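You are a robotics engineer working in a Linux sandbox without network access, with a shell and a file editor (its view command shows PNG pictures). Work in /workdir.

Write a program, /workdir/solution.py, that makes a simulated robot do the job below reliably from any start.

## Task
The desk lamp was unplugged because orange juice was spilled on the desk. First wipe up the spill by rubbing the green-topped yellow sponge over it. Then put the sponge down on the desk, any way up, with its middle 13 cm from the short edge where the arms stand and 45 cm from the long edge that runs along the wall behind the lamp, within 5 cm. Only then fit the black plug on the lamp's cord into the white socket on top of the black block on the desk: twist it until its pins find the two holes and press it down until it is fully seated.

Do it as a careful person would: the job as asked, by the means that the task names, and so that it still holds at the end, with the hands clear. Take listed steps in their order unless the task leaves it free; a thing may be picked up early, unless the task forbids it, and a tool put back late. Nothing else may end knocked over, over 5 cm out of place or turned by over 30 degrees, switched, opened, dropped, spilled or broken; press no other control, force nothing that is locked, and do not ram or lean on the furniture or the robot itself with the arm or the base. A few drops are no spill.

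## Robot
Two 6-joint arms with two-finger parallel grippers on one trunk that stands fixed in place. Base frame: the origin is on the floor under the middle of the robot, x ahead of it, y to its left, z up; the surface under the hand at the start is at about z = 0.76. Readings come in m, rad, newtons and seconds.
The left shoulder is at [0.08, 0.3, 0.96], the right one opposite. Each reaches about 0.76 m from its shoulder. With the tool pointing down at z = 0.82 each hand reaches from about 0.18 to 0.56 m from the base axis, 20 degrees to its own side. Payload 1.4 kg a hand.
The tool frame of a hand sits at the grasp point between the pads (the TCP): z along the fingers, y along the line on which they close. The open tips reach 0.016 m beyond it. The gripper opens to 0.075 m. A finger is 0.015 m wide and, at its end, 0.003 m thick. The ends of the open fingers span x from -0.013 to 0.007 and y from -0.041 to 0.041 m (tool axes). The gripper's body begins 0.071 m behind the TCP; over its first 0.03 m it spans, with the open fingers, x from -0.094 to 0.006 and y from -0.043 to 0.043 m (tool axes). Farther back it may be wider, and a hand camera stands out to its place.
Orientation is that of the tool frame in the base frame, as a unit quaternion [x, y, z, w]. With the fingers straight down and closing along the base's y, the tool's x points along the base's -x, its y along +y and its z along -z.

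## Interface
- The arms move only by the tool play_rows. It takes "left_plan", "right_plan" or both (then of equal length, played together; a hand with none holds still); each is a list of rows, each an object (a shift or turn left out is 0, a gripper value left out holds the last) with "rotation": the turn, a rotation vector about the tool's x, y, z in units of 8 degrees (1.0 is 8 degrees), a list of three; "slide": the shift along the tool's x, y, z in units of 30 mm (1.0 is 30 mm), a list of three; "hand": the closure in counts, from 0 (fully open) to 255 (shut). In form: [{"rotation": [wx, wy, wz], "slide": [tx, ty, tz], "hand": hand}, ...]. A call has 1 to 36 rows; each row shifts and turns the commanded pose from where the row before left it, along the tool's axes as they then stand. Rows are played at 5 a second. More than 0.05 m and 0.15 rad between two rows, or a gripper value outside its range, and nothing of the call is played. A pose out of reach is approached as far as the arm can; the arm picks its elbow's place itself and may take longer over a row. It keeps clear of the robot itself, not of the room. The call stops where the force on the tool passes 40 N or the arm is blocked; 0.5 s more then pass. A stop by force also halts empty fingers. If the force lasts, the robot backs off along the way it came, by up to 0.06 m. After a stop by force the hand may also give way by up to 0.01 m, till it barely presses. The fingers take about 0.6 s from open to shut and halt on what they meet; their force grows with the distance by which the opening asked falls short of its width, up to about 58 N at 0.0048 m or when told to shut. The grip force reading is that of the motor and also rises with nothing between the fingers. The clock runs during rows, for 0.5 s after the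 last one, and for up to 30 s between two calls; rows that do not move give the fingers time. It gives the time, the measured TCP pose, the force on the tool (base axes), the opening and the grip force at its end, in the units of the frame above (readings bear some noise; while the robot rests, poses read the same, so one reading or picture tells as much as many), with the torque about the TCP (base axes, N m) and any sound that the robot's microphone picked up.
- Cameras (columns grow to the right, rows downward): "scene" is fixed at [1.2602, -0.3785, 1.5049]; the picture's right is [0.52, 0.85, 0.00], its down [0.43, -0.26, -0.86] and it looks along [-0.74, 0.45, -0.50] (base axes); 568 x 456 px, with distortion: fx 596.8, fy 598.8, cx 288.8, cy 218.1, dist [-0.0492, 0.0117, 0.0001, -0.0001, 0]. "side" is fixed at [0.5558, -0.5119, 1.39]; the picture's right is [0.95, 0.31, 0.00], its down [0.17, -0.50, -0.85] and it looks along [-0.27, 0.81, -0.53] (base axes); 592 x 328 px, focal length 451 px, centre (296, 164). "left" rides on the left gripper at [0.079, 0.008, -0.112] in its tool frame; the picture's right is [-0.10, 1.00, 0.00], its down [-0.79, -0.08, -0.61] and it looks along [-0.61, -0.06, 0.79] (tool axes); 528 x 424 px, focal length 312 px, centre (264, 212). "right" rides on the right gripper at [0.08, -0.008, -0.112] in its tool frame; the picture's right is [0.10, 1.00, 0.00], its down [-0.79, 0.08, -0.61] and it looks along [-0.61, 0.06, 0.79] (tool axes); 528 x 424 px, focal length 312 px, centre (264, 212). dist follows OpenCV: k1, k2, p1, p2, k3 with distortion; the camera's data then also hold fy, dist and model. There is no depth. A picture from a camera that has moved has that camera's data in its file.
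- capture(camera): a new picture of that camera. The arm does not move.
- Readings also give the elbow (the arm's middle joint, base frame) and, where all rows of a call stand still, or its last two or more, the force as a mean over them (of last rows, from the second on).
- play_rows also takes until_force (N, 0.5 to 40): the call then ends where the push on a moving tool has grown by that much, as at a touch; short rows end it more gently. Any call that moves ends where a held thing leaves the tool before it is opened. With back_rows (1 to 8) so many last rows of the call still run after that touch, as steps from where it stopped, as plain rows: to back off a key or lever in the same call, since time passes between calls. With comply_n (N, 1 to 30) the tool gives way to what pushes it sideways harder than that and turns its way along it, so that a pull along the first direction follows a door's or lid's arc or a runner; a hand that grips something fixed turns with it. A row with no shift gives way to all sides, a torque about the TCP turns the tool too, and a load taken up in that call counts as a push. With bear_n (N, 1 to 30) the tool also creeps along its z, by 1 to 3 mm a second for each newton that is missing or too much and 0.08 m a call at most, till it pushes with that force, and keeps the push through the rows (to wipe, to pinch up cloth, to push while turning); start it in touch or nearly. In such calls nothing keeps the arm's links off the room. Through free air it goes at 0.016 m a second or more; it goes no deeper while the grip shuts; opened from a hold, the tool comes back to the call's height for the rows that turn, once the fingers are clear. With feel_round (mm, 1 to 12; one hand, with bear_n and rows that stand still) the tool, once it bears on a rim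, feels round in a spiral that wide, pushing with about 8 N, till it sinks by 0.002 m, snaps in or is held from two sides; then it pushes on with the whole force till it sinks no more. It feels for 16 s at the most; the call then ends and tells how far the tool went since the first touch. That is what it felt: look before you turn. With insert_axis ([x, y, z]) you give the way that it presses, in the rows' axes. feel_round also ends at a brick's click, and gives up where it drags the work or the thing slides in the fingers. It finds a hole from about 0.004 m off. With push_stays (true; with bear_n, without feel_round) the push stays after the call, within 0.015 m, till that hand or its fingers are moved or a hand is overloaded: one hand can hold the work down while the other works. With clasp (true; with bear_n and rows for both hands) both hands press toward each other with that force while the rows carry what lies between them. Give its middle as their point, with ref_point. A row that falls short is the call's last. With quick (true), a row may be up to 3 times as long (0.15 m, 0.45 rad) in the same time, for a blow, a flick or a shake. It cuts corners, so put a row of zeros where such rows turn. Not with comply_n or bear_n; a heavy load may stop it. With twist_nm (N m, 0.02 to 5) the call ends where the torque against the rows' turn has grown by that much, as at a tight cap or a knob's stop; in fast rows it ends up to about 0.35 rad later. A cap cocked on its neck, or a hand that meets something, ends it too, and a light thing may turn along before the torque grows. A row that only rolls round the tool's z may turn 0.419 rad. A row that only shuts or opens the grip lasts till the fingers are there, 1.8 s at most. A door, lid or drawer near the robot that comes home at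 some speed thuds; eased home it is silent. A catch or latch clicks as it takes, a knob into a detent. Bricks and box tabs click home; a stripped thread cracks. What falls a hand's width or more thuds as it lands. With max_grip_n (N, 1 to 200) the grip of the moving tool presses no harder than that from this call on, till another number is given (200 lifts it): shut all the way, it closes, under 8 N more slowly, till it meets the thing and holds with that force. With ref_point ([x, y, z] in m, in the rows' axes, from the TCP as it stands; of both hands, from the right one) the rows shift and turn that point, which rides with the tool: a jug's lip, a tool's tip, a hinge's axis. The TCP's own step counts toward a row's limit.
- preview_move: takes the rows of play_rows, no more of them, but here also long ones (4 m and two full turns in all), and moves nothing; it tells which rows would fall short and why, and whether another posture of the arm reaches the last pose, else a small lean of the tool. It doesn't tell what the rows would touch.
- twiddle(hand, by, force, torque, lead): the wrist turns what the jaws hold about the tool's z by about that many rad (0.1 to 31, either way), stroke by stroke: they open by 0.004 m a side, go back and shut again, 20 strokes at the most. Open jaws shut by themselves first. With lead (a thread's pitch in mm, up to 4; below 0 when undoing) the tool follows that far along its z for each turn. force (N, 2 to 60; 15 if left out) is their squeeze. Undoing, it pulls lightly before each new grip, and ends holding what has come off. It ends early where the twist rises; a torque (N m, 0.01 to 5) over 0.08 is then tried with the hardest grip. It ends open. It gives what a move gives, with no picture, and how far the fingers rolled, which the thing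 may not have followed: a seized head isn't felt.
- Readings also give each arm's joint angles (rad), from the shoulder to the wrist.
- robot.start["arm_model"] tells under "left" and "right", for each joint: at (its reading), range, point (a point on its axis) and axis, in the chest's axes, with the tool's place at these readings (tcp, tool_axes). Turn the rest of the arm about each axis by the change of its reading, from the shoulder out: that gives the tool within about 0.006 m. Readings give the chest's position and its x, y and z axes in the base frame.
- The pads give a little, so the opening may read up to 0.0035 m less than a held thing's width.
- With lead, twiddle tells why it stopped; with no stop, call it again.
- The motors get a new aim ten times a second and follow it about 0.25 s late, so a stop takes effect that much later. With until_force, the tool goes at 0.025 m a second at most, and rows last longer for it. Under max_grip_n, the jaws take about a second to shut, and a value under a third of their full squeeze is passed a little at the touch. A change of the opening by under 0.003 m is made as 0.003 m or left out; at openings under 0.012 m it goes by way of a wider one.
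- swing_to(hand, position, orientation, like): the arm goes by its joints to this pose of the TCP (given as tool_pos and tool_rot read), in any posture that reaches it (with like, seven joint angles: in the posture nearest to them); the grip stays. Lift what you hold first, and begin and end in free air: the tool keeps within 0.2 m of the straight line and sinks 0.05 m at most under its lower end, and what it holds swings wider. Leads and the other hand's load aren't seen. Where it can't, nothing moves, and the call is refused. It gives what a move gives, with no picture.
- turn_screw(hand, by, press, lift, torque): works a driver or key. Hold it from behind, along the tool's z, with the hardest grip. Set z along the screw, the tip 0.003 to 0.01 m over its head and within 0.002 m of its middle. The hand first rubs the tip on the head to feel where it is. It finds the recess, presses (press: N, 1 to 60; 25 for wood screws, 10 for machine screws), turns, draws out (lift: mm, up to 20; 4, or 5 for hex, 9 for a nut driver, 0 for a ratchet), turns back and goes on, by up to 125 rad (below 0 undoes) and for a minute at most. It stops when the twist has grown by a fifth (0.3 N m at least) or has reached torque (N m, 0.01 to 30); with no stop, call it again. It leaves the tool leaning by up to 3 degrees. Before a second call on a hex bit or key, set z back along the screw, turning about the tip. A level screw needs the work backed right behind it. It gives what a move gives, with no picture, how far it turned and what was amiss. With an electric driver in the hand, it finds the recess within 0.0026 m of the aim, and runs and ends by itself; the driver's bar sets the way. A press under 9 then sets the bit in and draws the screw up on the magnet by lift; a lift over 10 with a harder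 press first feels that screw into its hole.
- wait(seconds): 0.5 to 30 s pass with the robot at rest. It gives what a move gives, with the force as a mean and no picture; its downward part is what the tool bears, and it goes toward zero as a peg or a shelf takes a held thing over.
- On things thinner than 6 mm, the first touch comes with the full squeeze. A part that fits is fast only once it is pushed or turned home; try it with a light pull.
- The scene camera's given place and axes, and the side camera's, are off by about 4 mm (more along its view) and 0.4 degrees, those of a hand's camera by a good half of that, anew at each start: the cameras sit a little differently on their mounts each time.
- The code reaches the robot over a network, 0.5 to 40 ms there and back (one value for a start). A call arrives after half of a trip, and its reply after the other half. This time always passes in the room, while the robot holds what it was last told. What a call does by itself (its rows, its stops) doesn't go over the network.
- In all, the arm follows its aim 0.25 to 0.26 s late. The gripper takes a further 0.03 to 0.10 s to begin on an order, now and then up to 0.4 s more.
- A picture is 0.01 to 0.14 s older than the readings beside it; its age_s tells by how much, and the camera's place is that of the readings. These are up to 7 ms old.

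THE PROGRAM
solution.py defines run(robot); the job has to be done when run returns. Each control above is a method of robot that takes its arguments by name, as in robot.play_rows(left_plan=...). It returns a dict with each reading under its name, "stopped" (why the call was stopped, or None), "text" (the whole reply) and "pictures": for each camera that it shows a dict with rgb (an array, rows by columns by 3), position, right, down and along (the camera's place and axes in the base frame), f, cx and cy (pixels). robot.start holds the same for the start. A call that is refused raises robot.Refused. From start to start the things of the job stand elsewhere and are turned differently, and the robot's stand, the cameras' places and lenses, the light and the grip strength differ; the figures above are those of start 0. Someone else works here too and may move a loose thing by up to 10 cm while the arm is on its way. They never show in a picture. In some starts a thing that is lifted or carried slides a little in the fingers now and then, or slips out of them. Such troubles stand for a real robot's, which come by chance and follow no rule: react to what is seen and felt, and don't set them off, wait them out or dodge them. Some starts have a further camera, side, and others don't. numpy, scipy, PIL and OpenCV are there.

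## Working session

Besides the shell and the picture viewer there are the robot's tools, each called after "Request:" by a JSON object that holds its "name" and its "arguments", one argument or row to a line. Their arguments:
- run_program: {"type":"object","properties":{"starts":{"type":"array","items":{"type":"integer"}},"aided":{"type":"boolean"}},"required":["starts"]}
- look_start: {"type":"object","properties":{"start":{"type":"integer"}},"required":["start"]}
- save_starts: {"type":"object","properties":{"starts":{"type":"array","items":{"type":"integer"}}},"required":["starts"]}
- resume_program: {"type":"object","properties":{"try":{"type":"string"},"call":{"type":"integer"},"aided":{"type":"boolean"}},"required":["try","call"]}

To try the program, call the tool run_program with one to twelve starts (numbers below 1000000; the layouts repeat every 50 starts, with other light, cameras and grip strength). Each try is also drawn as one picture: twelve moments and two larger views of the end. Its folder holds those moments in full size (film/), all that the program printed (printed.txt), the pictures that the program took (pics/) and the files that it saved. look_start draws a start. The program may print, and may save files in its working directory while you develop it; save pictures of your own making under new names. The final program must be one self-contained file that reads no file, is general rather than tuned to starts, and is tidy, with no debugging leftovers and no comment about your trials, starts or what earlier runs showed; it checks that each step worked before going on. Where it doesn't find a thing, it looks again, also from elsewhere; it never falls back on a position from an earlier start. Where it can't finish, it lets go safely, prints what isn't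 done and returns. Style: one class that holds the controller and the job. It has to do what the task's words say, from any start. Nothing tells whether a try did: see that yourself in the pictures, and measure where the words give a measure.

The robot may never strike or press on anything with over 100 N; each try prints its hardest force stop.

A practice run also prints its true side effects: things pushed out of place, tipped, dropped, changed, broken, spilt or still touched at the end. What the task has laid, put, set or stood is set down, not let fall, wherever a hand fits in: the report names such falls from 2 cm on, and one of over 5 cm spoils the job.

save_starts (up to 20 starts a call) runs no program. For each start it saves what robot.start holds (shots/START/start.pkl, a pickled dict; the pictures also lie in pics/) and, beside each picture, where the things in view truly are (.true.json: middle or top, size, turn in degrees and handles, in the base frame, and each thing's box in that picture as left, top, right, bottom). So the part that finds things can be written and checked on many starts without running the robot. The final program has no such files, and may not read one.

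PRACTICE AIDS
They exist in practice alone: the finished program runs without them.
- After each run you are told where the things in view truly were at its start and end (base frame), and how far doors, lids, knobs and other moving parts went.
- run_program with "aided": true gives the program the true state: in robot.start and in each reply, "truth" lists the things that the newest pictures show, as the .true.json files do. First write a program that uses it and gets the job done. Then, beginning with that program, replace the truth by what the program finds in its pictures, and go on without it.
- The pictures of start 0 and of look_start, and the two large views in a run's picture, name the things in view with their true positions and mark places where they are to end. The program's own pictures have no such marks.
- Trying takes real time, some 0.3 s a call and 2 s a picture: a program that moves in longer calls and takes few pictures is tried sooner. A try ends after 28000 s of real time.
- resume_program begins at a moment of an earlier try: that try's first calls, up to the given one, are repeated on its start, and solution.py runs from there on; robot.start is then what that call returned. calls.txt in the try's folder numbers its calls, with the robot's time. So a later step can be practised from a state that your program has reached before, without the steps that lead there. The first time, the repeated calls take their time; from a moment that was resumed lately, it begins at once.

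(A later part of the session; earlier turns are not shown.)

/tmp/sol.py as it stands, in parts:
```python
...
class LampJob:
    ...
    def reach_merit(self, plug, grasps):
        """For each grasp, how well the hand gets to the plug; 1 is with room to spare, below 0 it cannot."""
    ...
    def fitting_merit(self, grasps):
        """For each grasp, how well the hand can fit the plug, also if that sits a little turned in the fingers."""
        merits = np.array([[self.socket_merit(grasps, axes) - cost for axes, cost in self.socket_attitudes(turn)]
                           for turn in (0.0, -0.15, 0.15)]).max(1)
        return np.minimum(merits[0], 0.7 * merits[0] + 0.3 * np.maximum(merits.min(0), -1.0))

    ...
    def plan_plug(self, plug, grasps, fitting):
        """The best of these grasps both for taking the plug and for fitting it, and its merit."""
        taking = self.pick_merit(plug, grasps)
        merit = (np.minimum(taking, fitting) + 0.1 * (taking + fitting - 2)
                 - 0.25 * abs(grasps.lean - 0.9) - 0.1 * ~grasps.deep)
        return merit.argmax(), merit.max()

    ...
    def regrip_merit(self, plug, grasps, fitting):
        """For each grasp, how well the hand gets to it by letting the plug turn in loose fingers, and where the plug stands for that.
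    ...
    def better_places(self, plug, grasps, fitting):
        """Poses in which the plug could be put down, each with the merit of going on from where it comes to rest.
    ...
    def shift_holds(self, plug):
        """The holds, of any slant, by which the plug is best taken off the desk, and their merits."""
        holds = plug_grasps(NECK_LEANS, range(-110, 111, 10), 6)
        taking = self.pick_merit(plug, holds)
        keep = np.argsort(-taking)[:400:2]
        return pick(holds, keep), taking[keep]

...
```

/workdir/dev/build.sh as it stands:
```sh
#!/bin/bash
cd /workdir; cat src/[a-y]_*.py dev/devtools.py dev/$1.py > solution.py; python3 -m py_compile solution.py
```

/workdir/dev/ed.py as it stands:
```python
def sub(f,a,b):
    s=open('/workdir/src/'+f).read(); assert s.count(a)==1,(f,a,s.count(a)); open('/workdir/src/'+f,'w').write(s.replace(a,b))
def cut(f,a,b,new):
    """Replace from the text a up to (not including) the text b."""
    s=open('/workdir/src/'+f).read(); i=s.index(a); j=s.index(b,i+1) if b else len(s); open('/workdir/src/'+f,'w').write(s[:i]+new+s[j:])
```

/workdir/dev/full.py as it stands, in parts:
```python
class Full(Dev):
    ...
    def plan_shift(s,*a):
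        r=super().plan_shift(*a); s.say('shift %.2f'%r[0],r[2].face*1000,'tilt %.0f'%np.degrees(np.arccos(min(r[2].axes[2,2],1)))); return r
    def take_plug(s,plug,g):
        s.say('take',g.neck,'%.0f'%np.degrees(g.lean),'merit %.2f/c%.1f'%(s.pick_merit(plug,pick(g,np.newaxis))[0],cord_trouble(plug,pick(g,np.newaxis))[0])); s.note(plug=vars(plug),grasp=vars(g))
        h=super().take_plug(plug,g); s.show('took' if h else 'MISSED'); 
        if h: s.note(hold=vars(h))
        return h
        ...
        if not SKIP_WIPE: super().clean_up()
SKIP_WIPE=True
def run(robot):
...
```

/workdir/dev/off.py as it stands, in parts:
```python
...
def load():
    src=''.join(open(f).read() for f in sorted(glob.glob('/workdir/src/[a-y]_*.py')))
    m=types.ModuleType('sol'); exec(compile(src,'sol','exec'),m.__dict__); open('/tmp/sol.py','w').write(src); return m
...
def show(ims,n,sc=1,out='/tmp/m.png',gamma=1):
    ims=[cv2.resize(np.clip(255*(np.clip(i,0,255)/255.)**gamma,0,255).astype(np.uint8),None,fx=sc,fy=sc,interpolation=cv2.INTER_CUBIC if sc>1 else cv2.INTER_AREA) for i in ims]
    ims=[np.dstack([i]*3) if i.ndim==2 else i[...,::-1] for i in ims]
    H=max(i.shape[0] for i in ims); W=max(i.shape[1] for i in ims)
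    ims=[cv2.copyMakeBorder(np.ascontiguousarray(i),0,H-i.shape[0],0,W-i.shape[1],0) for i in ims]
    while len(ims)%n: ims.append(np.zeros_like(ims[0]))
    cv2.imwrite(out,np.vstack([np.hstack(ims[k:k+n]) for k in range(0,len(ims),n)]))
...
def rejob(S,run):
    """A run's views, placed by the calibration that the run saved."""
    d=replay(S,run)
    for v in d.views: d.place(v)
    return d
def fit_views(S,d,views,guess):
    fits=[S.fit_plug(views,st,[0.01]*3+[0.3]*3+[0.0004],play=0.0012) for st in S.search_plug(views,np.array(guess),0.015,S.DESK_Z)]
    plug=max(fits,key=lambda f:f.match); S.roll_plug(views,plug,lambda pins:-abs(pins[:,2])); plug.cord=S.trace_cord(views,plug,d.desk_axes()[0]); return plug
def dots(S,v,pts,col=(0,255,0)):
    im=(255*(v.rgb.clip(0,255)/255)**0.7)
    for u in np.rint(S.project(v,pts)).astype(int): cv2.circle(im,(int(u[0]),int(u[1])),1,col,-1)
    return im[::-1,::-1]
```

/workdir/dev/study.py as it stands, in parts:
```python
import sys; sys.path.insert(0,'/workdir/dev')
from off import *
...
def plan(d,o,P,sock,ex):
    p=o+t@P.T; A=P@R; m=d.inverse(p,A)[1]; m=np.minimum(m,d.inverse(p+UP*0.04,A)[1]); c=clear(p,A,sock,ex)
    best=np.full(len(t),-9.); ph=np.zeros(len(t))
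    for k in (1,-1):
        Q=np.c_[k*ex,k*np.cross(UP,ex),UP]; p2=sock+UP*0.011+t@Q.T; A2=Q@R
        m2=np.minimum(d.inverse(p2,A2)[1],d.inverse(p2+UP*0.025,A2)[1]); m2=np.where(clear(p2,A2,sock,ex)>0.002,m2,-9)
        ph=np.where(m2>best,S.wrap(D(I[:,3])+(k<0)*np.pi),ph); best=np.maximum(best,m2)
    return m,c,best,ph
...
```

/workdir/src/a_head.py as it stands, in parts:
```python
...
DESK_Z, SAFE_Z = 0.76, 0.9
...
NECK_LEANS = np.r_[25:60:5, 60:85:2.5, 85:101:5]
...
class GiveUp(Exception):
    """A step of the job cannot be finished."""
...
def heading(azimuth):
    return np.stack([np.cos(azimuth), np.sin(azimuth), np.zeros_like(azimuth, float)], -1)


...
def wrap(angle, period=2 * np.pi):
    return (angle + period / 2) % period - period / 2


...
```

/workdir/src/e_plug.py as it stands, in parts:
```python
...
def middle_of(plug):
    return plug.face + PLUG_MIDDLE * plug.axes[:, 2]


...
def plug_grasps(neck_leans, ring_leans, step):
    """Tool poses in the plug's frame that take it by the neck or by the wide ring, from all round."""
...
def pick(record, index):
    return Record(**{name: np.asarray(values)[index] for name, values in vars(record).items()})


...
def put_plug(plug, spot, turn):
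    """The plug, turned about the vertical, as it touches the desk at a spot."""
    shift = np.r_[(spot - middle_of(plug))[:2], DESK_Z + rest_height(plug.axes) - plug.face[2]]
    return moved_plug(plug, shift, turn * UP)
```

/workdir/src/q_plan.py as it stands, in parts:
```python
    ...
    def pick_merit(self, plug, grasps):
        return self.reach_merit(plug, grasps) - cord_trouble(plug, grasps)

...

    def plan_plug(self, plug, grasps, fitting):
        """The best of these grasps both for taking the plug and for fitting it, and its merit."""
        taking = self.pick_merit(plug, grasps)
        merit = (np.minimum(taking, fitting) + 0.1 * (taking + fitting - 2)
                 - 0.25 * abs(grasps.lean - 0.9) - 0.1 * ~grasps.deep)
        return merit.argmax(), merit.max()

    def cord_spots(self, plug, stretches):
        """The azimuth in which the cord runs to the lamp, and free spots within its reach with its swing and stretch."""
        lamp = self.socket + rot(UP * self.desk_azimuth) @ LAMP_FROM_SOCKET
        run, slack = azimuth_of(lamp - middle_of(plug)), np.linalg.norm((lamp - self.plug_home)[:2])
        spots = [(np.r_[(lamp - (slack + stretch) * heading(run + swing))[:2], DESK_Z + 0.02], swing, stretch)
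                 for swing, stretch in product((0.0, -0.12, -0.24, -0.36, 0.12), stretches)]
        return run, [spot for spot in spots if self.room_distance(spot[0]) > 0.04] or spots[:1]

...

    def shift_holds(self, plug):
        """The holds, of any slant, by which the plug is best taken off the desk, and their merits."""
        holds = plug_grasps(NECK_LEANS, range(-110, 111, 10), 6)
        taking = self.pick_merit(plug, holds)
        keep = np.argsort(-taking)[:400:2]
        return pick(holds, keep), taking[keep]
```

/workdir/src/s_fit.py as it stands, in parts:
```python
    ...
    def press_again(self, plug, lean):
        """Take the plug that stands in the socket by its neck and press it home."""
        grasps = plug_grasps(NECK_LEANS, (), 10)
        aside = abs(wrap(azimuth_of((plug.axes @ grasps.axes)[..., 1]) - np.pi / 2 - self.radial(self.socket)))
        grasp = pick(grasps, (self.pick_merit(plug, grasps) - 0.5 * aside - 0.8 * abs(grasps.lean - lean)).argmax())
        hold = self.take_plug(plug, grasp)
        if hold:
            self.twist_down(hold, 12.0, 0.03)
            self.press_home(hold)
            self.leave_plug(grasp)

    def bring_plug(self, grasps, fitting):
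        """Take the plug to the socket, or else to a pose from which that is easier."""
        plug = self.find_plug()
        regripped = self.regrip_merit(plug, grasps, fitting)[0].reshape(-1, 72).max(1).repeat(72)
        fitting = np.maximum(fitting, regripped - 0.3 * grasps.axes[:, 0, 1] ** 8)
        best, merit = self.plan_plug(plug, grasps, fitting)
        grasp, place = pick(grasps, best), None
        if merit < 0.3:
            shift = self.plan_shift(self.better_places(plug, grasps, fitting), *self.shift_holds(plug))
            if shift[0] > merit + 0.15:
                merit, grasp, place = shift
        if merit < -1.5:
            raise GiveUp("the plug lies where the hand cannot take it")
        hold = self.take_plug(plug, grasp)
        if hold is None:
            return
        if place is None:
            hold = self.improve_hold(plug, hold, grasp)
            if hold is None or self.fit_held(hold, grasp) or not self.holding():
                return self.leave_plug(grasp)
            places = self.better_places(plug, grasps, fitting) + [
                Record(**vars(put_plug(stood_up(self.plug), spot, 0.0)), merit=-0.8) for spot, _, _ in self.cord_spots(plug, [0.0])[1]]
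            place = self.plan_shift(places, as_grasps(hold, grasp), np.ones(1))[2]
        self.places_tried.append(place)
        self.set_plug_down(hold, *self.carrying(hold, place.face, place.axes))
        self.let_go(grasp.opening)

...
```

```bash
cd /workdir && cat > /tmp/t102.py <<'E'
import sys; sys.path.insert(0,'/workdir/dev')
from off import *
S=load(); np.set_printoptions(precision=2,suppress=True); ims=[]
for run,g in (('049_start8',[0.694,0.307,0.781]),('056_start58',[0.727,0.224,0.78])):
    d=rejob(S,run); first=S.Record(**[k for _,k in d.notes if 'plug' in k][0]['plug']); d.plug_home=S.middle_of(first)
    last=fit_views(S,d,d.views[-5:],g); ims+=[dots(S,v,last.cord if isinstance(last.cord,np.ndarray) and last.cord.ndim==2 else [last.face]) for v in d.views[-5:-3]]
    grasps=S.plug_grasps(S.NECK_LEANS[S.NECK_LEANS<=85],range(25,71,5),5); f0=d.fitting_merit(grasps)
    for plug in (first,last):
        d.plug=plug
        rg=d.regrip_merit(plug,grasps,f0)[0].reshape(-1,72).max(1).repeat(72); fitting=np.maximum(f0,rg-0.3*grasps.axes[:,0,1]**8)
        holds,taking=d.shift_holds(plug); lack=max(0.15-taking.max(),0); b,m=d.plan_plug(plug,grasps,fitting)
        P=d.better_places(plug,grasps,fitting); sh=d.plan_shift(P,holds,taking+lack)
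        print(run,'taking %.2f reach %.2f regrip %.2f direct %.2f (fit %.2f) shift %.2f place %.2f'%(taking.max(),d.reach_merit(plug,holds).max(),rg.max(),m,fitting[b],sh[0],sh[2].merit),sh[2].face,sh[2].axes[:,2])
show(ims,2)
E
python3 /tmp/t102.py; grep -n "def cord_trouble" -A22 src/e_plug.py
```

```text
049_start8 taking -0.07 reach 0.14 regrip -0.06 direct -0.87 (fit -0.53) shift -0.83 place -0.34 [0.74 0.21 0.78] [-0.  0.  1.]
049_start8 taking 0.89 reach 0.89 regrip 0.14 direct -1.77 (fit 0.27) shift -2.81 place -0.16 [0.69 0.45 0.78] [ 0.64 -0.77  0.  ]
056_start58 taking -0.98 reach 0.02 regrip -0.26 direct -1.39 (fit -0.52) shift -0.84 place -0.34 [0.74 0.21 0.78] [ 0. -0.  1.]
056_start58 taking 0.61 reach 0.61 regrip 0.34 direct -2.77 (fit 0.28) shift -2.27 place -0.67 [0.76 0.26 0.78] [ 0.03 -1.   -0.  ]
302:def cord_trouble(plug, grasps):
303-    """How badly each grasp upsets the plug by its cord: open fingers that run into it are worse than closing ones."""
304-    p, axes = tool_at(plug.face, plug.axes, grasps)
305-    x, y, z = np.moveaxis((plug.cord - p[..., None, :]) @ axes, -1, 0)
306-    depth = np.minimum(0.006 - x, 0.695 * (x + 0.004) - 0.719 * (z - 0.016)) + 0.003
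307-    outside = abs(y) - grasps.opening[:, None] / 2
308-    pushed = np.where(abs(outside - 0.0035) < 0.0085, depth, 0.0) / 0.018
309-    pinched = np.where(outside < 0, np.minimum(depth, np.maximum(abs(y) - 0.009, -0.065 - z)), 0.0) / 0.05
310-    return np.clip(pushed.max(-1), 0.0, 1.0) + np.clip(pinched.max(-1), 0.0, 0.3)
311-
312-
313-def with_slack_cord(plug, azimuth):
314-    """The plug with a cord that bends off toward an azimuth."""
315-    bend = np.minimum(np.arange(12) * 0.27, 1.8)[:, None]
316-    steps = 0.007 * (np.cos(bend) * plug.axes[:, 2] + np.sin(bend) * heading(azimuth))
317-    return Record(**{**vars(plug), "cord": plug.face + PLUG_PROFILE[-1, 0] * plug.axes[:, 2] + steps.cumsum(0)})
318-
319-
320-def stood_up(plug):
321-    axis = plug.axes[:, 2]
322-    return moved_plug(plug, 0.0, unit(np.cross(axis, UP)) * np.arccos(min(axis[2], 1.0)))
323-
324-
```

View /tmp/m.png

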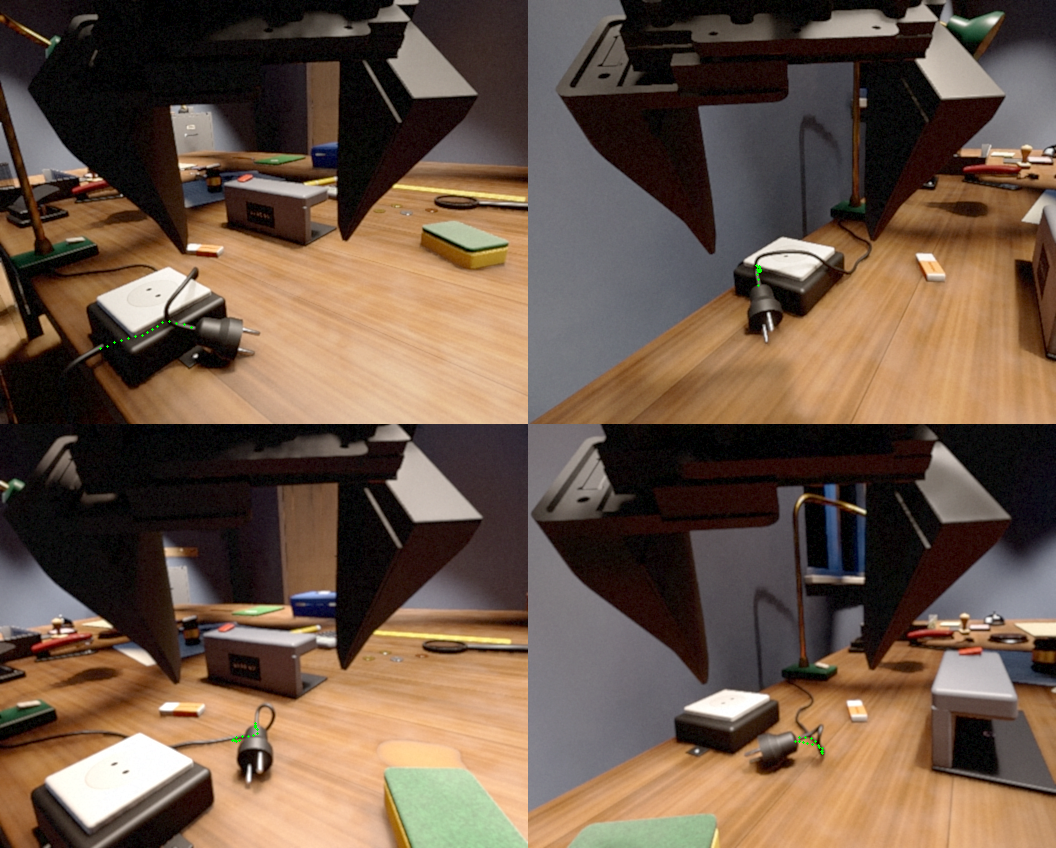

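```bash
cd /workdir && grep -n "def put_plug" -A8 src/e_plug.py; grep -n "def moved_plug" -A10 src/e_plug.py; python3 - <<'E'
import sys; sys.path.insert(0,'dev')
from ed import *
sub('q_plan.py','''        spots = [(np.r_[(lamp - (slack + stretch) * heading(run + swing))[:2], DESK_Z + 0.02], swing, stretch)
                 for swing, stretch in product((0.0, -0.12, -0.24, -0.36, 0.12), stretches)]''','''        swings = [swing for swing in 0.12 * np.array([0, -1, -2, -3, 1, 2, 3, 4, 5]) if wrap(run + swing - self.desk_azimuth) > 0.02]
        spots = [(np.r_[(lamp - (slack + stretch) * heading(run + swing))[:2], DESK_Z + 0.02], swing, stretch)
                 for swing, stretch in product(swings[:5], stretches)]''')
sub('q_plan.py','''    def plan_plug(self, plug, grasps, fitting):''','''    def plan_plug(self, plug, grasps, fitting, allowance=0.0):''')
sub('q_plan.py','''        taking = self.pick_merit(plug, grasps)
        merit = (np.minimum''','''        taking = self.pick_merit(plug, grasps) + allowance
        merit = (np.minimum''')
t=open('src/q_plan.py').read()
t=t[:t.index('    def shift_holds')]+'''    def plan_move(self, plug, grasps, fitting):
        """The grasp by which to take the plug, and a place to put it first if it cannot go straight to the socket."""
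        regripped = self.regrip_merit(plug, grasps, fitting)[0].reshape(-1, 72).max(1).repeat(72)
        fitting = np.maximum(fitting, regripped - 0.3 * grasps.axes[:, 0, 1] ** 8)
        holds = plug_grasps(NECK_LEANS, range(-110, 111, 10), 6)
        taking = self.pick_merit(plug, holds)
        keep, allowance = np.argsort(-taking)[:400:2], max(0.15 - taking.max(), 0.0)
        best, merit = self.plan_plug(plug, grasps, fitting, allowance)
        plans = [(merit + 0.15, pick(grasps, best), None)]
        for turn, enough in ((0.0, 0.45), (-1.4, -1.0), (1.4, -0.3)):
            if max(plan[0] for plan in plans) >= enough:
                break
            places = self.better_places(put_plug(plug, middle_of(plug), turn), grasps, fitting)
            plans.append(self.plan_shift(places, pick(holds, keep), taking[keep] + allowance))
        merit, grasp, place = max(plans, key=lambda plan: plan[0])
        if merit < -1.5 or allowance > 1.5:
            raise GiveUp("the plug lies where the hand cannot take it")
        return grasp, place
'''
open('src/q_plan.py','w').write(t)
cut('s_fit.py','        regripped = self.regrip_merit','        hold = self.take_plug(plug, grasp)\n        if hold is None:','        grasp, place = self.plan_move(plug, grasps, fitting)\n')
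E
cat > /tmp/t102.py <<'E'
import sys; sys.path.insert(0,'/workdir/dev')
from off import *
S=load(); np.set_printoptions(precision=2,suppress=True); ims=[]
for run,g in (('049_start8',[0.694,0.307,0.781]),('056_start58',[0.727,0.224,0.78])):
    d=rejob(S,run); first=S.Record(**[k for _,k in d.notes if 'plug' in k][0]['plug']); d.plug_home=S.middle_of(first)
    last=fit_views(S,d,d.views[-5:],g)
    grasps=S.plug_grasps(S.NECK_LEANS[S.NECK_LEANS<=85],range(25,71,5),5); f0=d.fitting_merit(grasps)
    ps=d.plan_shift
    def w(*a): r=ps(*a); print('   shift %.2f place %.2f'%(r[0],r[2].merit)); return r
    d.plan_shift=w
    for plug in (first,last):
        d.plug=plug
        try: g,pl=d.plan_move(plug,grasps,f0); print(run,g.neck,np.degrees(g.lean),pl and (pl.face,pl.axes[:,2]))
        except S.GiveUp as e: print(e)
E
python3 /tmp/t102.py; sed -n '/def bring_plug/,/def plug_in/p' src/s_fit.py
```

```text
325:def put_plug(plug, spot, turn):
326-    """The plug, turned about the vertical, as it touches the desk at a spot."""
327-    shift = np.r_[(spot - middle_of(plug))[:2], DESK_Z + rest_height(plug.axes) - plug.face[2]]
328-    return moved_plug(plug, shift, turn * UP)
171:def moved_plug(plug, shift, turn=(0.0, 0.0, 0.0)):
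172-    """The plug, shifted and turned about its middle."""
173-    middle, spin = middle_of(plug), rot(turn)
174-    moved = {name: middle + shift + (getattr(plug, name) - middle) @ spin.T for name in ("face", "cord") if hasattr(plug, name)}
175-    return Record(**{**vars(plug), **moved, "axes": spin @ plug.axes})
176-
177-
178-def fit_held_plug(views, hold, rolls):
179-    """The plug's pose in the tool's frame, where it may have slid and turned between the pads."""
180-    views = [Record(**{**vars(view), "p": (view.p - view.tool[0]) @ view.tool[1], "axes": view.tool[1].T @ view.axes})
181-             for view in views]
   shift -0.83 place -0.34
049_start8 True 65.0 None
   shift -3.35 place -0.71
   shift -0.74 place -0.74
   shift -0.26 place -0.26
049_start8 True 100.0 (array([0.72, 0.23, 0.77]), array([0.64, 0.52, 0.57]))
   shift -0.84 place -0.34
056_start58 True 65.0 None
   shift -2.27 place -0.67
   shift -1.29 place -0.88
   shift -0.04 place -0.03
056_start58 True 100.0 (array([0.73, 0.21, 0.78]), array([-0.02,  0.82,  0.57]))
    def bring_plug(self, grasps, fitting):
        """Take the plug to the socket, or else to a pose from which that is easier."""
        plug = self.find_plug()
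        grasp, place = self.plan_move(plug, grasps, fitting)
        hold = self.take_plug(plug, grasp)
        if hold is None:
            return
        if place is None:
            hold = self.improve_hold(plug, hold, grasp)
            if hold is None or self.fit_held(hold, grasp) or not self.holding():
                return self.leave_plug(grasp)
            places = self.better_places(plug, grasps, fitting) + [
                Record(**vars(put_plug(stood_up(self.plug), spot, 0.0)), merit=-0.8) for spot, _, _ in self.cord_spots(plug, [0.0])[1]]
            place = self.plan_shift(places, as_grasps(hold, grasp), np.ones(1))[2]
        self.places_tried.append(place)
        self.set_plug_down(hold, *self.carrying(hold, place.face, place.axes))
        self.let_go(grasp.opening)

    def plug_in(self):
```

```bash
cd /workdir && python3 - <<'E'
import sys; sys.path.insert(0,'dev')
from ed import *
two='''        regripped = self.regrip_merit(plug, grasps, fitting)[0].reshape(-1, 72).max(1).repeat(72)
        fitting = np.maximum(fitting, regripped - 0.3 * grasps.axes[:, 0, 1] ** 8)
'''
sub('q_plan.py',two,'')
sub('s_fit.py','        grasp, place = self.plan_move',two+'        grasp, place = self.plan_move')
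sub('q_plan.py','plans = [(merit + 0.15, pick','plans = [(merit + (0.15 if merit > -0.7 else -0.15), pick')
E
python3 /tmp/t102.py | grep start; sed -i 's/^SKIP_WIPE=True/SKIP_WIPE=False/' dev/full.py; bash dev/build.sh full
```

```text
049_start8 True 65.0 (array([0.74, 0.21, 0.78]), array([-0.,  0.,  1.]))
049_start8 False 100.0 (array([0.72, 0.25, 0.77]), array([ 0.33, -0.75,  0.57]))
056_start58 True 65.0 (array([0.74, 0.21, 0.78]), array([ 0., -0.,  1.]))
056_start58 True 100.0 (array([0.73, 0.21, 0.78]), array([-0.02,  0.82,  0.57]))
```

Request:
{"name": "run_program", "arguments": {
  "starts": [8,58,108,53,55,56,59,60,63,64,65,67],
  "aided": true
}}

```text
start 8: the program ran to its end; ended at 628 s after 498 calls; force stops 0; side effects: none; picture: runs/057_start8/film.png
truly, at the start (base frame, m): sponge middle [0.563, 0.215, 0.776]; desk middle [1.385, -0.23, 0.38], turned 0.0 degrees; lamp plug middle [0.791, 0.194, 0.789], turned -101.0 degrees; desk socket middle [0.78, 0.33, 0.794], turned 0.0 degrees
truly, at the end (base frame, m): sponge middle [0.583, -0.047, 0.776]; desk middle [1.385, -0.23, 0.38], turned 0.0 degrees; lamp plug middle [0.78, 0.33, 0.816], turned 0.0 degrees; desk socket middle [0.78, 0.33, 0.794], turned 0.0 degrees; magnifying glass middle [0.6, -0.31, 0.769], turned 12.0 degrees
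truly, parts that move: note checker switch turns from -12 (shut) to 12 (open) degrees: -12 at the start, -12 to -12 on the way, -12 at the end; desk lamp switch turns from -12 (shut) to 12 (open) degrees: 12 at the start, 12 to 12 on the way, 12 at the end
The job is done.

start 58: the program ran to its end; ended at 624 s after 515 calls; force stops 0; side effects: none; picture: runs/057_start58/film.png
truly, at the start (base frame, m): sponge middle [0.563, 0.215, 0.776]; desk middle [1.385, -0.23, 0.38], turned 0.0 degrees; lamp plug middle [0.791, 0.194, 0.789], turned -101.0 degrees; desk socket middle [0.78, 0.33, 0.794], turned 0.0 degrees
truly, at the end (base frame, m): sponge middle [0.586, -0.049, 0.776]; desk middle [1.385, -0.23, 0.38], turned 0.0 degrees; lamp plug middle [0.78, 0.33, 0.816], turned 0.0 degrees; desk socket middle [0.78, 0.33, 0.794], turned 0.0 degrees; magnifying glass middle [0.6, -0.31, 0.769], turned 12.0 degrees
truly, parts that move: note checker switch turns from -12 (shut) to 12 (open) degrees: -12 at the start, -12 to -12 on the way, -12 at the end; desk lamp switch turns from -12 (shut) to 12 (open) degrees: 12 at the start, 12 to 12 on the way, 12 at the end
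The job is done.

start 108: the program ran to its end; ended at 349 s after 262 calls; force stops 0; side effects: none; picture: runs/057_start108/film.png
truly, at the start (base frame, m): sponge middle [0.563, 0.215, 0.776]; desk middle [1.385, -0.23, 0.38], turned 0.0 degrees; lamp plug middle [0.791, 0.194, 0.789], turned -101.0 degrees; desk socket middle [0.78, 0.33, 0.794], turned 0.0 degrees
truly, at the end (base frame, m): sponge middle [0.583, -0.048, 0.776]; desk middle [1.385, -0.23, 0.38], turned 0.0 degrees; lamp plug middle [0.78, 0.33, 0.816], turned 0.0 degrees; desk socket middle [0.78, 0.33, 0.794], turned 0.0 degrees; magnifying glass middle [0.6, -0.31, 0.769], turned 12.0 degrees
truly, parts that move: note checker switch turns from -12 (shut) to 12 (open) degrees: -12 at the start, -12 to -12 on the way, -12 at the end; desk lamp switch turns from -12 (shut) to 12 (open) degrees: 12 at the start, 12 to 12 on the way, 12 at the end
The job is done.

start 53: the program ran to its end; ended at 469 s after 364 calls; force stops 0; side effects: none; picture: runs/057_start53/film.png
truly, at the start (base frame, m): sponge middle [0.372, 0.242, 0.776]; desk middle [1.185, -0.18, 0.38], turned 0.0 degrees; lamp plug middle [0.546, 0.23, 0.789], turned -26.0 degrees; desk socket middle [0.58, 0.38, 0.794], turned 0.0 degrees; magnifying glass middle [0.4, -0.26, 0.769], turned 12.0 degrees; ruler middle [0.5, -0.355, 0.761], turned 1.0 degrees; coin middle [0.48, -0.185, 0.761], turned 150.0 degrees; coin middle [0.55, -0.18, 0.761], turned 0.0 degrees; coin middle [0.515, -0.14, 0.761], turned 50.0 degrees; coin middle [0.565, -0.125, 0.761], turned 100.0 degrees; calculator middle [0.7, -0.22, 0.77], turned -8.0 degrees; highlighter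 middle [0.81, -0.27, 0.769], turned 75.0 degrees
truly, at the end (base frame, m): sponge middle [0.386, 0.006, 0.776]; desk middle [1.185, -0.18, 0.38], turned 0.0 degrees; lamp plug middle [0.58, 0.38, 0.816], turned 0.0 degrees; desk socket middle [0.58, 0.38, 0.794], turned 0.0 degrees; magnifying glass middle [0.4, -0.26, 0.769], turned 12.0 degrees; ruler middle [0.5, -0.355, 0.761], turned 1.0 degrees; coin middle [0.48, -0.185, 0.761], turned 150.0 degrees; coin middle [0.515, -0.14, 0.761], turned 50.0 degrees; coin middle [0.55, -0.18, 0.761], turned 0.0 degrees; coin middle [0.565, -0.125, 0.761], turned 100.0 degrees
truly, parts that move: note checker switch turns from -12 (shut) to 12 (open) degrees: -12 at the start, -12 to -12 on the way, -12 at the end; desk lamp switch turns from -12 (shut) to 12 (open) degrees: 12 at the start, 12 to 12 on the way, 12 at the end
The job is done.

start 55: the program ran to its end; ended at 220 s after 161 calls; force stops 0; side effects: none; picture: runs/057_start55/film.png
truly, at the start (base frame, m): sponge middle [0.38, 0.21, 0.776]; desk middle [1.185, -0.23, 0.38], turned 0.0 degrees; lamp plug middle [0.604, 0.177, 0.789], turned 103.0 degrees; desk socket middle [0.58, 0.33, 0.794], turned 0.0 degrees; coin middle [0.515, -0.19, 0.761], turned 50.0 degrees; coin middle [0.48, -0.235, 0.761], turned 150.0 degrees; magnifying glass middle [0.4, -0.31, 0.769], turned 12.0 degrees; coin middle [0.565, -0.175, 0.761], turned 100.0 degrees; coin middle [0.55, -0.23, 0.761], turned 0.0 degrees; lamp cord middle [0.72, 0.256, 0.79]; eraser middle [0.7, 0.185, 0.766], turned 25.0 degrees; note checker middle [0.68, 0.02, 0.804], turned 0.0 degrees
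truly, at the end (base frame, m): sponge middle [0.378, -0.046, 0.776]; desk middle [1.185, -0.23, 0.38], turned 0.0 degrees; lamp plug middle [0.58, 0.33, 0.816], turned 0.0 degrees; desk socket middle [0.58, 0.33, 0.794], turned 0.0 degrees; magnifying glass middle [0.4, -0.31, 0.769], turned 12.0 degrees; coin middle [0.48, -0.235, 0.761], turned 150.0 degrees; ruler middle [0.5, -0.405, 0.761], turned 1.0 degrees; coin middle [0.515, -0.19, 0.761], turned 50.0 degrees; coin middle [0.55, -0.23, 0.761], turned 0.0 degrees; coin middle [0.565, -0.175, 0.761], turned 100.0 degrees
truly, parts that move: note checker switch turns from -12 (shut) to 12 (open) degrees: -12 at the start, -12 to -12 on the way, -12 at the end; desk lamp switch turns from -12 (shut) to 12 (open) degrees: 12 at the start, 12 to 12 on the way, 12 at the end
The job is done.

start 56: the program ran to its end; ended at 296 s after 224 calls; force stops 0; side effects: none; picture: runs/057_start56/film.png
truly, at the start (base frame, m): sponge middle [0.337, 0.268, 0.776]; desk middle [1.135, -0.18, 0.38], turned 0.0 degrees; lamp plug middle [0.478, 0.3, 0.789], turned 94.0 degrees; desk socket middle [0.53, 0.38, 0.794], turned 0.0 degrees; magnifying glass middle [0.35, -0.26, 0.769], turned 12.0 degrees; ruler middle [0.45, -0.355, 0.761], turned 1.0 degrees; coin middle [0.43, -0.185, 0.761], turned 150.0 degrees; coin middle [0.5, -0.18, 0.761], turned 0.0 degrees; coin middle [0.465, -0.14, 0.761], turned 50.0 degrees; coin middle [0.515, -0.125, 0.761], turned 100.0 degrees; calculator middle [0.65, -0.22, 0.77], turned -8.0 degrees; highlighter middle [0.76, -0.27, 0.769], turned 75.0 degrees; usb stick middle [0.74, -0.12, 0.764], turned 40.0 degrees; lamp cord middle [0.626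, 0.342, 0.791]
truly, at the end (base frame, m): sponge middle [0.335, 0.002, 0.776]; desk middle [1.135, -0.18, 0.38], turned 0.0 degrees; lamp plug middle [0.53, 0.38, 0.816], turned 0.0 degrees; desk socket middle [0.53, 0.38, 0.794], turned 0.0 degrees; magnifying glass middle [0.35, -0.26, 0.769], turned 12.0 degrees; ruler middle [0.45, -0.355, 0.761], turned 1.0 degrees; coin middle [0.43, -0.185, 0.761], turned 150.0 degrees; coin middle [0.465, -0.14, 0.761], turned 50.0 degrees; coin middle [0.5, -0.18, 0.761], turned 0.0 degrees; coin middle [0.515, -0.125, 0.761], turned 100.0 degrees; lamp cord middle [0.653, 0.348, 0.8]; calculator middle [0.65, -0.22, 0.77], turned -8.0 degrees; eraser middle [0.653, 0.23, 0.766], turned 17.0 degrees; note checker middle [0.63, 0.07, 0.804], turned 0.0 degrees
truly, parts that move: note checker switch turns from -12 (shut) to 12 (open) degrees: -12 at the start, -12 to -12 on the way, -12 at the end; desk lamp switch turns from -12 (shut) to 12 (open) degrees: 12 at the start, 12 to 12 on the way, 12 at the end
The job is done.

start 59: the program ran to its end; ended at 223 s after 162 calls; force stops 0; side effects: none; picture: runs/057_start59/film.png
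truly, at the start (base frame, m): sponge middle [0.436, 0.243, 0.776]; desk middle [1.235, -0.18, 0.38], turned 0.0 degrees; lamp plug middle [0.519, 0.342, 0.789], turned -122.0 degrees; desk socket middle [0.63, 0.38, 0.794], turned 0.0 degrees; coin middle [0.53, -0.185, 0.761], turned 150.0 degrees; magnifying glass middle [0.45, -0.26, 0.769], turned 12.0 degrees; coin middle [0.565, -0.14, 0.761], turned 50.0 degrees; coin middle [0.615, -0.125, 0.761], turned 100.0 degrees; coin middle [0.6, -0.18, 0.761], turned 0.0 degrees
truly, at the end (base frame, m): sponge middle [0.437, 0.001, 0.776]; desk middle [1.235, -0.18, 0.38], turned 0.0 degrees; lamp plug middle [0.63, 0.38, 0.816], turned 0.0 degrees; desk socket middle [0.63, 0.38, 0.794], turned 0.0 degrees; magnifying glass middle [0.45, -0.26, 0.769], turned 12.0 degrees; ruler middle [0.55, -0.355, 0.761], turned 1.0 degrees; coin middle [0.53, -0.185, 0.761], turned 150.0 degrees; coin middle [0.565, -0.14, 0.761], turned 50.0 degrees; coin middle [0.6, -0.18, 0.761], turned 0.0 degrees; coin middle [0.615, -0.125, 0.761], turned 100.0 degrees
truly, parts that move: note checker switch turns from -12 (shut) to 12 (open) degrees: -12 at the start, -12 to -12 on the way, -12 at the end; desk lamp switch turns from -12 (shut) to 12 (open) degrees: 12 at the start, 12 to 12 on the way, 12 at the end
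The job is done.

start 60: the program ran to its end; ended at 204 s after 145 calls; force stops 0; side effects: none; picture: runs/057_start60/film.png
truly, at the start (base frame, m): sponge middle [0.376, 0.264, 0.776]; desk middle [1.185, -0.18, 0.38], turned 0.0 degrees; lamp plug middle [0.502, 0.158, 0.789], turned 142.0 degrees; desk socket middle [0.58, 0.38, 0.794], turned 0.0 degrees; coin middle [0.48, -0.185, 0.761], turned 150.0 degrees; magnifying glass middle [0.4, -0.26, 0.769], turned 12.0 degrees; coin middle [0.515, -0.14, 0.761], turned 50.0 degrees; coin middle [0.565, -0.125, 0.761], turned 100.0 degrees; coin middle [0.55, -0.18, 0.761], turned 0.0 degrees; lamp cord middle [0.665, 0.291, 0.783]
truly, at the end (base frame, m): sponge middle [0.382, 0.003, 0.776]; desk middle [1.185, -0.18, 0.38], turned 0.0 degrees; lamp plug middle [0.58, 0.38, 0.816], turned 180.0 degrees; desk socket middle [0.58, 0.38, 0.794], turned 0.0 degrees; magnifying glass middle [0.4, -0.26, 0.769], turned 12.0 degrees; ruler middle [0.5, -0.355, 0.761], turned 1.0 degrees; coin middle [0.48, -0.185, 0.761], turned 150.0 degrees; coin middle [0.515, -0.14, 0.761], turned 50.0 degrees; coin middle [0.55, -0.18, 0.761], turned 0.0 degrees; coin middle [0.565, -0.125, 0.761], turned 100.0 degrees
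truly, parts that move: note checker switch turns from -12 (shut) to 12 (open) degrees: -12 at the start, -12 to -12 on the way, -12 at the end; desk lamp switch turns from -12 (shut) to 12 (open) degrees: 12 at the start, 12 to 12 on the way, 12 at the end
The job is done.

start 63: the program ran to its end; ended at 224 s after 160 calls; force stops 0; side effects: none; picture: runs/057_start63/film.png
truly, at the start (base frame, m): sponge middle [0.395, 0.273, 0.776]; desk middle [1.185, -0.18, 0.38], turned 0.0 degrees; lamp plug middle [0.679, 0.176, 0.789], turned -78.0 degrees; desk socket middle [0.58, 0.38, 0.794], turned 0.0 degrees; coin middle [0.48, -0.185, 0.761], turned 150.0 degrees; coin middle [0.515, -0.14, 0.761], turned 50.0 degrees; magnifying glass middle [0.4, -0.26, 0.769], turned 12.0 degrees; coin middle [0.565, -0.125, 0.761], turned 100.0 degrees; coin middle [0.55, -0.18, 0.761], turned 0.0 degrees
truly, at the end (base frame, m): sponge middle [0.385, 0.001, 0.776]; desk middle [1.185, -0.18, 0.38], turned 0.0 degrees; lamp plug middle [0.58, 0.38, 0.816], turned 0.0 degrees; desk socket middle [0.58, 0.38, 0.794], turned 0.0 degrees; magnifying glass middle [0.4, -0.26, 0.769], turned 12.0 degrees; ruler middle [0.5, -0.355, 0.761], turned 1.0 degrees; coin middle [0.48, -0.185, 0.761], turned 150.0 degrees; coin middle [0.515, -0.14, 0.761], turned 50.0 degrees; coin middle [0.55, -0.18, 0.761], turned 0.0 degrees; coin middle [0.565, -0.125, 0.761], turned 100.0 degrees
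truly, parts that move: note checker switch turns from -12 (shut) to 12 (open) degrees: -12 at the start, -12 to -12 on the way, -12 at the end; desk lamp switch turns from -12 (shut) to 12 (open) degrees: 12 at the start, 12 to 12 on the way, 12 at the end
The job is done.

start 64: the program ran to its end; ended at 230 s after 163 calls; force stops 0; side effects: none; picture: runs/057_start64/film.png
truly, at the start (base frame, m): sponge middle [0.44, 0.273, 0.776]; desk middle [1.235, -0.18, 0.38], turned 0.0 degrees; lamp plug middle [0.559, 0.311, 0.789], turned 34.0 degrees; desk socket middle [0.63, 0.38, 0.794], turned 0.0 degrees; magnifying glass middle [0.45, -0.26, 0.769], turned 12.0 degrees; coin middle [0.53, -0.185, 0.761], turned 150.0 degrees; coin middle [0.565, -0.14, 0.761], turned 50.0 degrees; coin middle [0.615, -0.125, 0.761], turned 100.0 degrees; coin middle [0.6, -0.18, 0.761], turned 0.0 degrees
truly, at the end (base frame, m): sponge middle [0.437, 0.0, 0.776]; desk middle [1.235, -0.18, 0.38], turned 0.0 degrees; lamp plug middle [0.63, 0.38, 0.816], turned 0.0 degrees; desk socket middle [0.63, 0.38, 0.794], turned 0.0 degrees; magnifying glass middle [0.45, -0.26, 0.769], turned 12.0 degrees; ruler middle [0.55, -0.355, 0.761], turned 1.0 degrees; coin middle [0.53, -0.185, 0.761], turned 150.0 degrees; coin middle [0.565, -0.14, 0.761], turned 50.0 degrees; coin middle [0.6, -0.18, 0.761], turned 0.0 degrees; coin middle [0.615, -0.125, 0.761], turned 100.0 degrees
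truly, parts that move: note checker switch turns from -12 (shut) to 12 (open) degrees: -12 at the start, -12 to -12 on the way, -12 at the end; desk lamp switch turns from -12 (shut) to 12 (open) degrees: 12 at the start, 12 to 12 on the way, 12 at the end
The job is done.

start 65: the program ran to its end; ended at 220 s after 159 calls; force stops 0; side effects: none; picture: runs/057_start65/film.png
truly, at the start (base frame, m): sponge middle [0.384, 0.244, 0.776]; desk middle [1.185, -0.18, 0.38], turned 0.0 degrees; lamp plug middle [0.597, 0.178, 0.789], turned -45.0 degrees; desk socket middle [0.58, 0.38, 0.794], turned 0.0 degrees; magnifying glass middle [0.4, -0.26, 0.769], turned 12.0 degrees; ruler middle [0.5, -0.355, 0.761], turned 1.0 degrees; coin middle [0.48, -0.185, 0.761], turned 150.0 degrees; coin middle [0.55, -0.18, 0.761], turned 0.0 degrees; coin middle [0.515, -0.14, 0.761], turned 50.0 degrees; coin middle [0.565, -0.125, 0.761], turned 100.0 degrees; calculator middle [0.7, -0.22, 0.77], turned -8.0 degrees; highlighter middle [0.81, -0.27, 0.769], turned 75.0 degrees; usb stick middle [0.79, -0.12, 0.764], turned 40.0 degrees
truly, at the end (base frame, m): sponge middle [0.385, 0.012, 0.776]; desk middle [1.185, -0.18, 0.38], turned 0.0 degrees; lamp plug middle [0.58, 0.38, 0.816], turned 0.0 degrees; desk socket middle [0.58, 0.38, 0.794], turned 0.0 degrees; magnifying glass middle [0.4, -0.26, 0.769], turned 12.0 degrees; ruler middle [0.5, -0.355, 0.761], turned 1.0 degrees; coin middle [0.48, -0.185, 0.761], turned 150.0 degrees; coin middle [0.515, -0.14, 0.761], turned 50.0 degrees; coin middle [0.55, -0.18, 0.761], turned 0.0 degrees; coin middle [0.565, -0.125, 0.761], turned 100.0 degrees; lamp cord middle [0.703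, 0.368, 0.8]
truly, parts that move: note checker switch turns from -12 (shut) to 12 (open) degrees: -12 at the start, -12 to -12 on the way, -12 at the end; desk lamp switch turns from -12 (shut) to 12 (open) degrees: 12 at the start, 12 to 12 on the way, 12 at the end
The job is done.

start 67: the program ran to its end; ended at 221 s after 160 calls; force stops 0; side effects: none; picture: runs/057_start67/film.png
truly, at the start (base frame, m): sponge middle [0.393, 0.271, 0.776]; desk middle [1.185, -0.18, 0.38], turned 0.0 degrees; lamp plug middle [0.517, 0.181, 0.789], turned -92.0 degrees; desk socket middle [0.58, 0.38, 0.794], turned 0.0 degrees; magnifying glass middle [0.4, -0.26, 0.769], turned 12.0 degrees; ruler middle [0.5, -0.355, 0.761], turned 1.0 degrees; coin middle [0.48, -0.185, 0.761], turned 150.0 degrees; coin middle [0.55, -0.18, 0.761], turned 0.0 degrees; coin middle [0.515, -0.14, 0.761], turned 50.0 degrees; coin middle [0.565, -0.125, 0.761], turned 100.0 degrees; calculator middle [0.7, -0.22, 0.77], turned -8.0 degrees; lamp cord middle [0.673, 0.29, 0.786]; highlighter middle [0.81, -0.27, 0.769], turned 75.0 degrees
truly, at the end (base frame, m): sponge middle [0.383, 0.002, 0.776]; desk middle [1.185, -0.18, 0.38], turned 0.0 degrees; lamp plug middle [0.58, 0.38, 0.816], turned 0.0 degrees; desk socket middle [0.58, 0.38, 0.794], turned 0.0 degrees; magnifying glass middle [0.4, -0.26, 0.769], turned 12.0 degrees; ruler middle [0.5, -0.355, 0.761], turned 1.0 degrees; coin middle [0.48, -0.185, 0.761], turned 150.0 degrees; coin middle [0.515, -0.14, 0.761], turned 50.0 degrees; coin middle [0.55, -0.18, 0.761], turned 0.0 degrees; coin middle [0.565, -0.125, 0.761], turned 100.0 degrees
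truly, parts that move: note checker switch turns from -12 (shut) to 12 (open) degrees: -12 at the start, -12 to -12 on the way, -12 at the end; desk lamp switch turns from -12 (shut) to 12 (open) degrees: 12 at the start, 12 to 12 on the way, 12 at the end
The job is done.
```

```bash
cd /workdir && python3 dev/rep.py 057
```

```text
8 : P(t3 m0.87) J30.1 S W put J0.0 P(t2 m0.89) shift-0.71 take(65 0.23/c0.0) laid P(t22 m0.93) shift-0.55 take(82 0.94/c0.0) MISSED P(t69 m0.71) shift-2.03 shift-2.58 shift-0.23 take(100 0.82/c0.0) laid P(t46 m0.77) shift-0.67 take(95 0.94/c0.0) laid P(t71 m0.70) take(63 0.70/c0.0) a-4.57 laid RGT !hand): the held thing left the tool; the comman [] LOST P(t68 m0.71) shift-0.61 take(100 1.00/c0.0) laid P(t72 m0.68) take(65 0.68/c0.0) a-3.14 laid RGT a-11.79 laid RGF P(t69 m0.74) take(82 0.99/c0.0) a0.95 a0.95 s(-0,-1,13) s(-4,-2,-15) gap5.2 take(65 1.00/c0.0) pR3.8 snap pQ0.2 pR0.2 pQ0.2 gap0.4 | calls 519
53 : P(t1 m0.88) J22.1 S W put J0.0 P(t1 m0.82) take(50 1.00/c0.0) !hand): the held thing left the tool; the comman [] LOST P(t82 m0.73) shift0.55 take(ring-60 1.00/c0.0) laid P(t88 m0.71) shift0.00 take(72 0.24/c0.0) a-3.37 a-3.37 shift0.18 laid P(t89 m0.83) shift0.53 take(ring-50 1.00/c0.0) laid P(t90 m0.86) shift0.33 take(ring-50 1.00/c0.0) laid P(t66 m0.75) take(50 0.98/c0.0) a0.91 a0.91 s(1,0,12) s(1,-3,-14) snap pR0.5 pQ0.2 gap0.6 | calls 376
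55 : P(t1 m0.79) J42.8 S W put J0.0 P(t1 m0.79) take(40 1.00/c0.0) a0.92 a0.92 s(-1,-1,13) s(-3,1,-14) snap pR0.2 pQ0.2 gap0.5 | calls 162
56 : P(t2 m0.74) J44.9 S W put J0.0 P(t2 m0.77) take(50 1.00/c0.0) a0.97 a0.97 !hand): the held thing left the tool; the comman [] gapNone P(t68 m0.65) take(68 1.00/c0.0) a0.98 a0.98 s(0,-0,13) s(1,1,-12) pR4.5 pQ2.8 snap pR0.5 pQ0.5 gap0.5 | calls 228
58 : P(t3 m0.87) J29.5 S W put !reach J0.0 P(t3 m0.86) shift-0.86 take(65 -0.33/c0.4) laid P(t68 m0.68) shift-0.15 take(90 0.78/c0.0) laid P(t71 m0.71) take(68 0.71/c0.0) a-5.34 laid RGT a-6.49 laid RGT a-10.00 laid RGF P(t66 m0.58) shift-3.40 shift-1.08 shift-2.21 take(ring90 0.32/c0.0) MISSED P(t67 m0.57) shift-3.01 shift-1.03 shift-1.85 take(ring90 0.36/c0.0) laid P(t71 m0.71) shift-0.49 take(65 0.86/c0.0) a-4.72 laid RGT a0.95 a0.95 s(-0,-0,13) s(3,-4,-13) pR4.5 snap pQ0.5 pR0.2 pQ0.2 gap0.7 | calls 532
59 : P(t5 m0.69) J22.1 S W put J0.0 P(t6 m0.68) take(50 1.00/c0.0) a0.95 a0.95 s(-1,1,13) s(-2,-3,-13) snap pR0.2 pQ0.2 gap0.4 | calls 163
60 : P(t8 m0.82) J27.1 S W put J0.0 P(t1 m0.84) take(50 0.97/c0.0) a0.97 a0.97 s(-2,-0,9) s(-2,-1,-12) snap pR0.5 pQ0.5 gap0.4 | calls 146
63 : P(t3 m0.76) J42.5 S W put J0.0 P(t4 m0.76) take(50 1.00/c0.0) a0.99 a0.99 s(1,0,14) s(-2,-0,-13) snap pR0.5 pQ0.5 gap0.3 | calls 161
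64 : P(t1 m0.79) J41.4 S W put J0.0 P(t1 m0.81) take(50 1.00/c0.0) a1.00 a1.00 s(-0,1,13) s(-3,-4,-13) pR2.5 snap pQ0.5 pR0.2 pQ0.2 gap0.2 | calls 164
65 : P(t2 m0.80) J27.7 S W put J0.0 P(t1 m0.81) take(50 1.00/c0.0) a0.99 a0.99 s(-1,-0,11) s(-6,-4,-11) pR4.2 pQ1.5 snap pR0.5 pQ0.2 gap0.2 | calls 160
67 : P(t7 m0.85) J41.6 S W put J0.0 P(t4 m0.84) take(50 0.97/c0.0) a0.97 a0.97 s(1,-0,12) s(-1,-2,-11) snap pR0.5 pQ0.5 gap0.7 | calls 161
108 : P(t3 m0.88) J26.8 S W put !reach J0.0 P(t2 m0.84) shift-0.74 take(65 0.23/c0.0) !hand): the held thing left the tool; the comman [] laid P(t69 m0.69) shift0.02 take(80 0.76/c0.0) laid P(t71 m0.72) take(78 0.87/c0.1) a0.96 a0.96 s(-1,1,11) s(-2,-0,-14) gap2.5 take(63 1.00/c0.0) pR3.5 snap pQ0.5 pR0.2 pQ0.2 gap0.2 | calls 269
```

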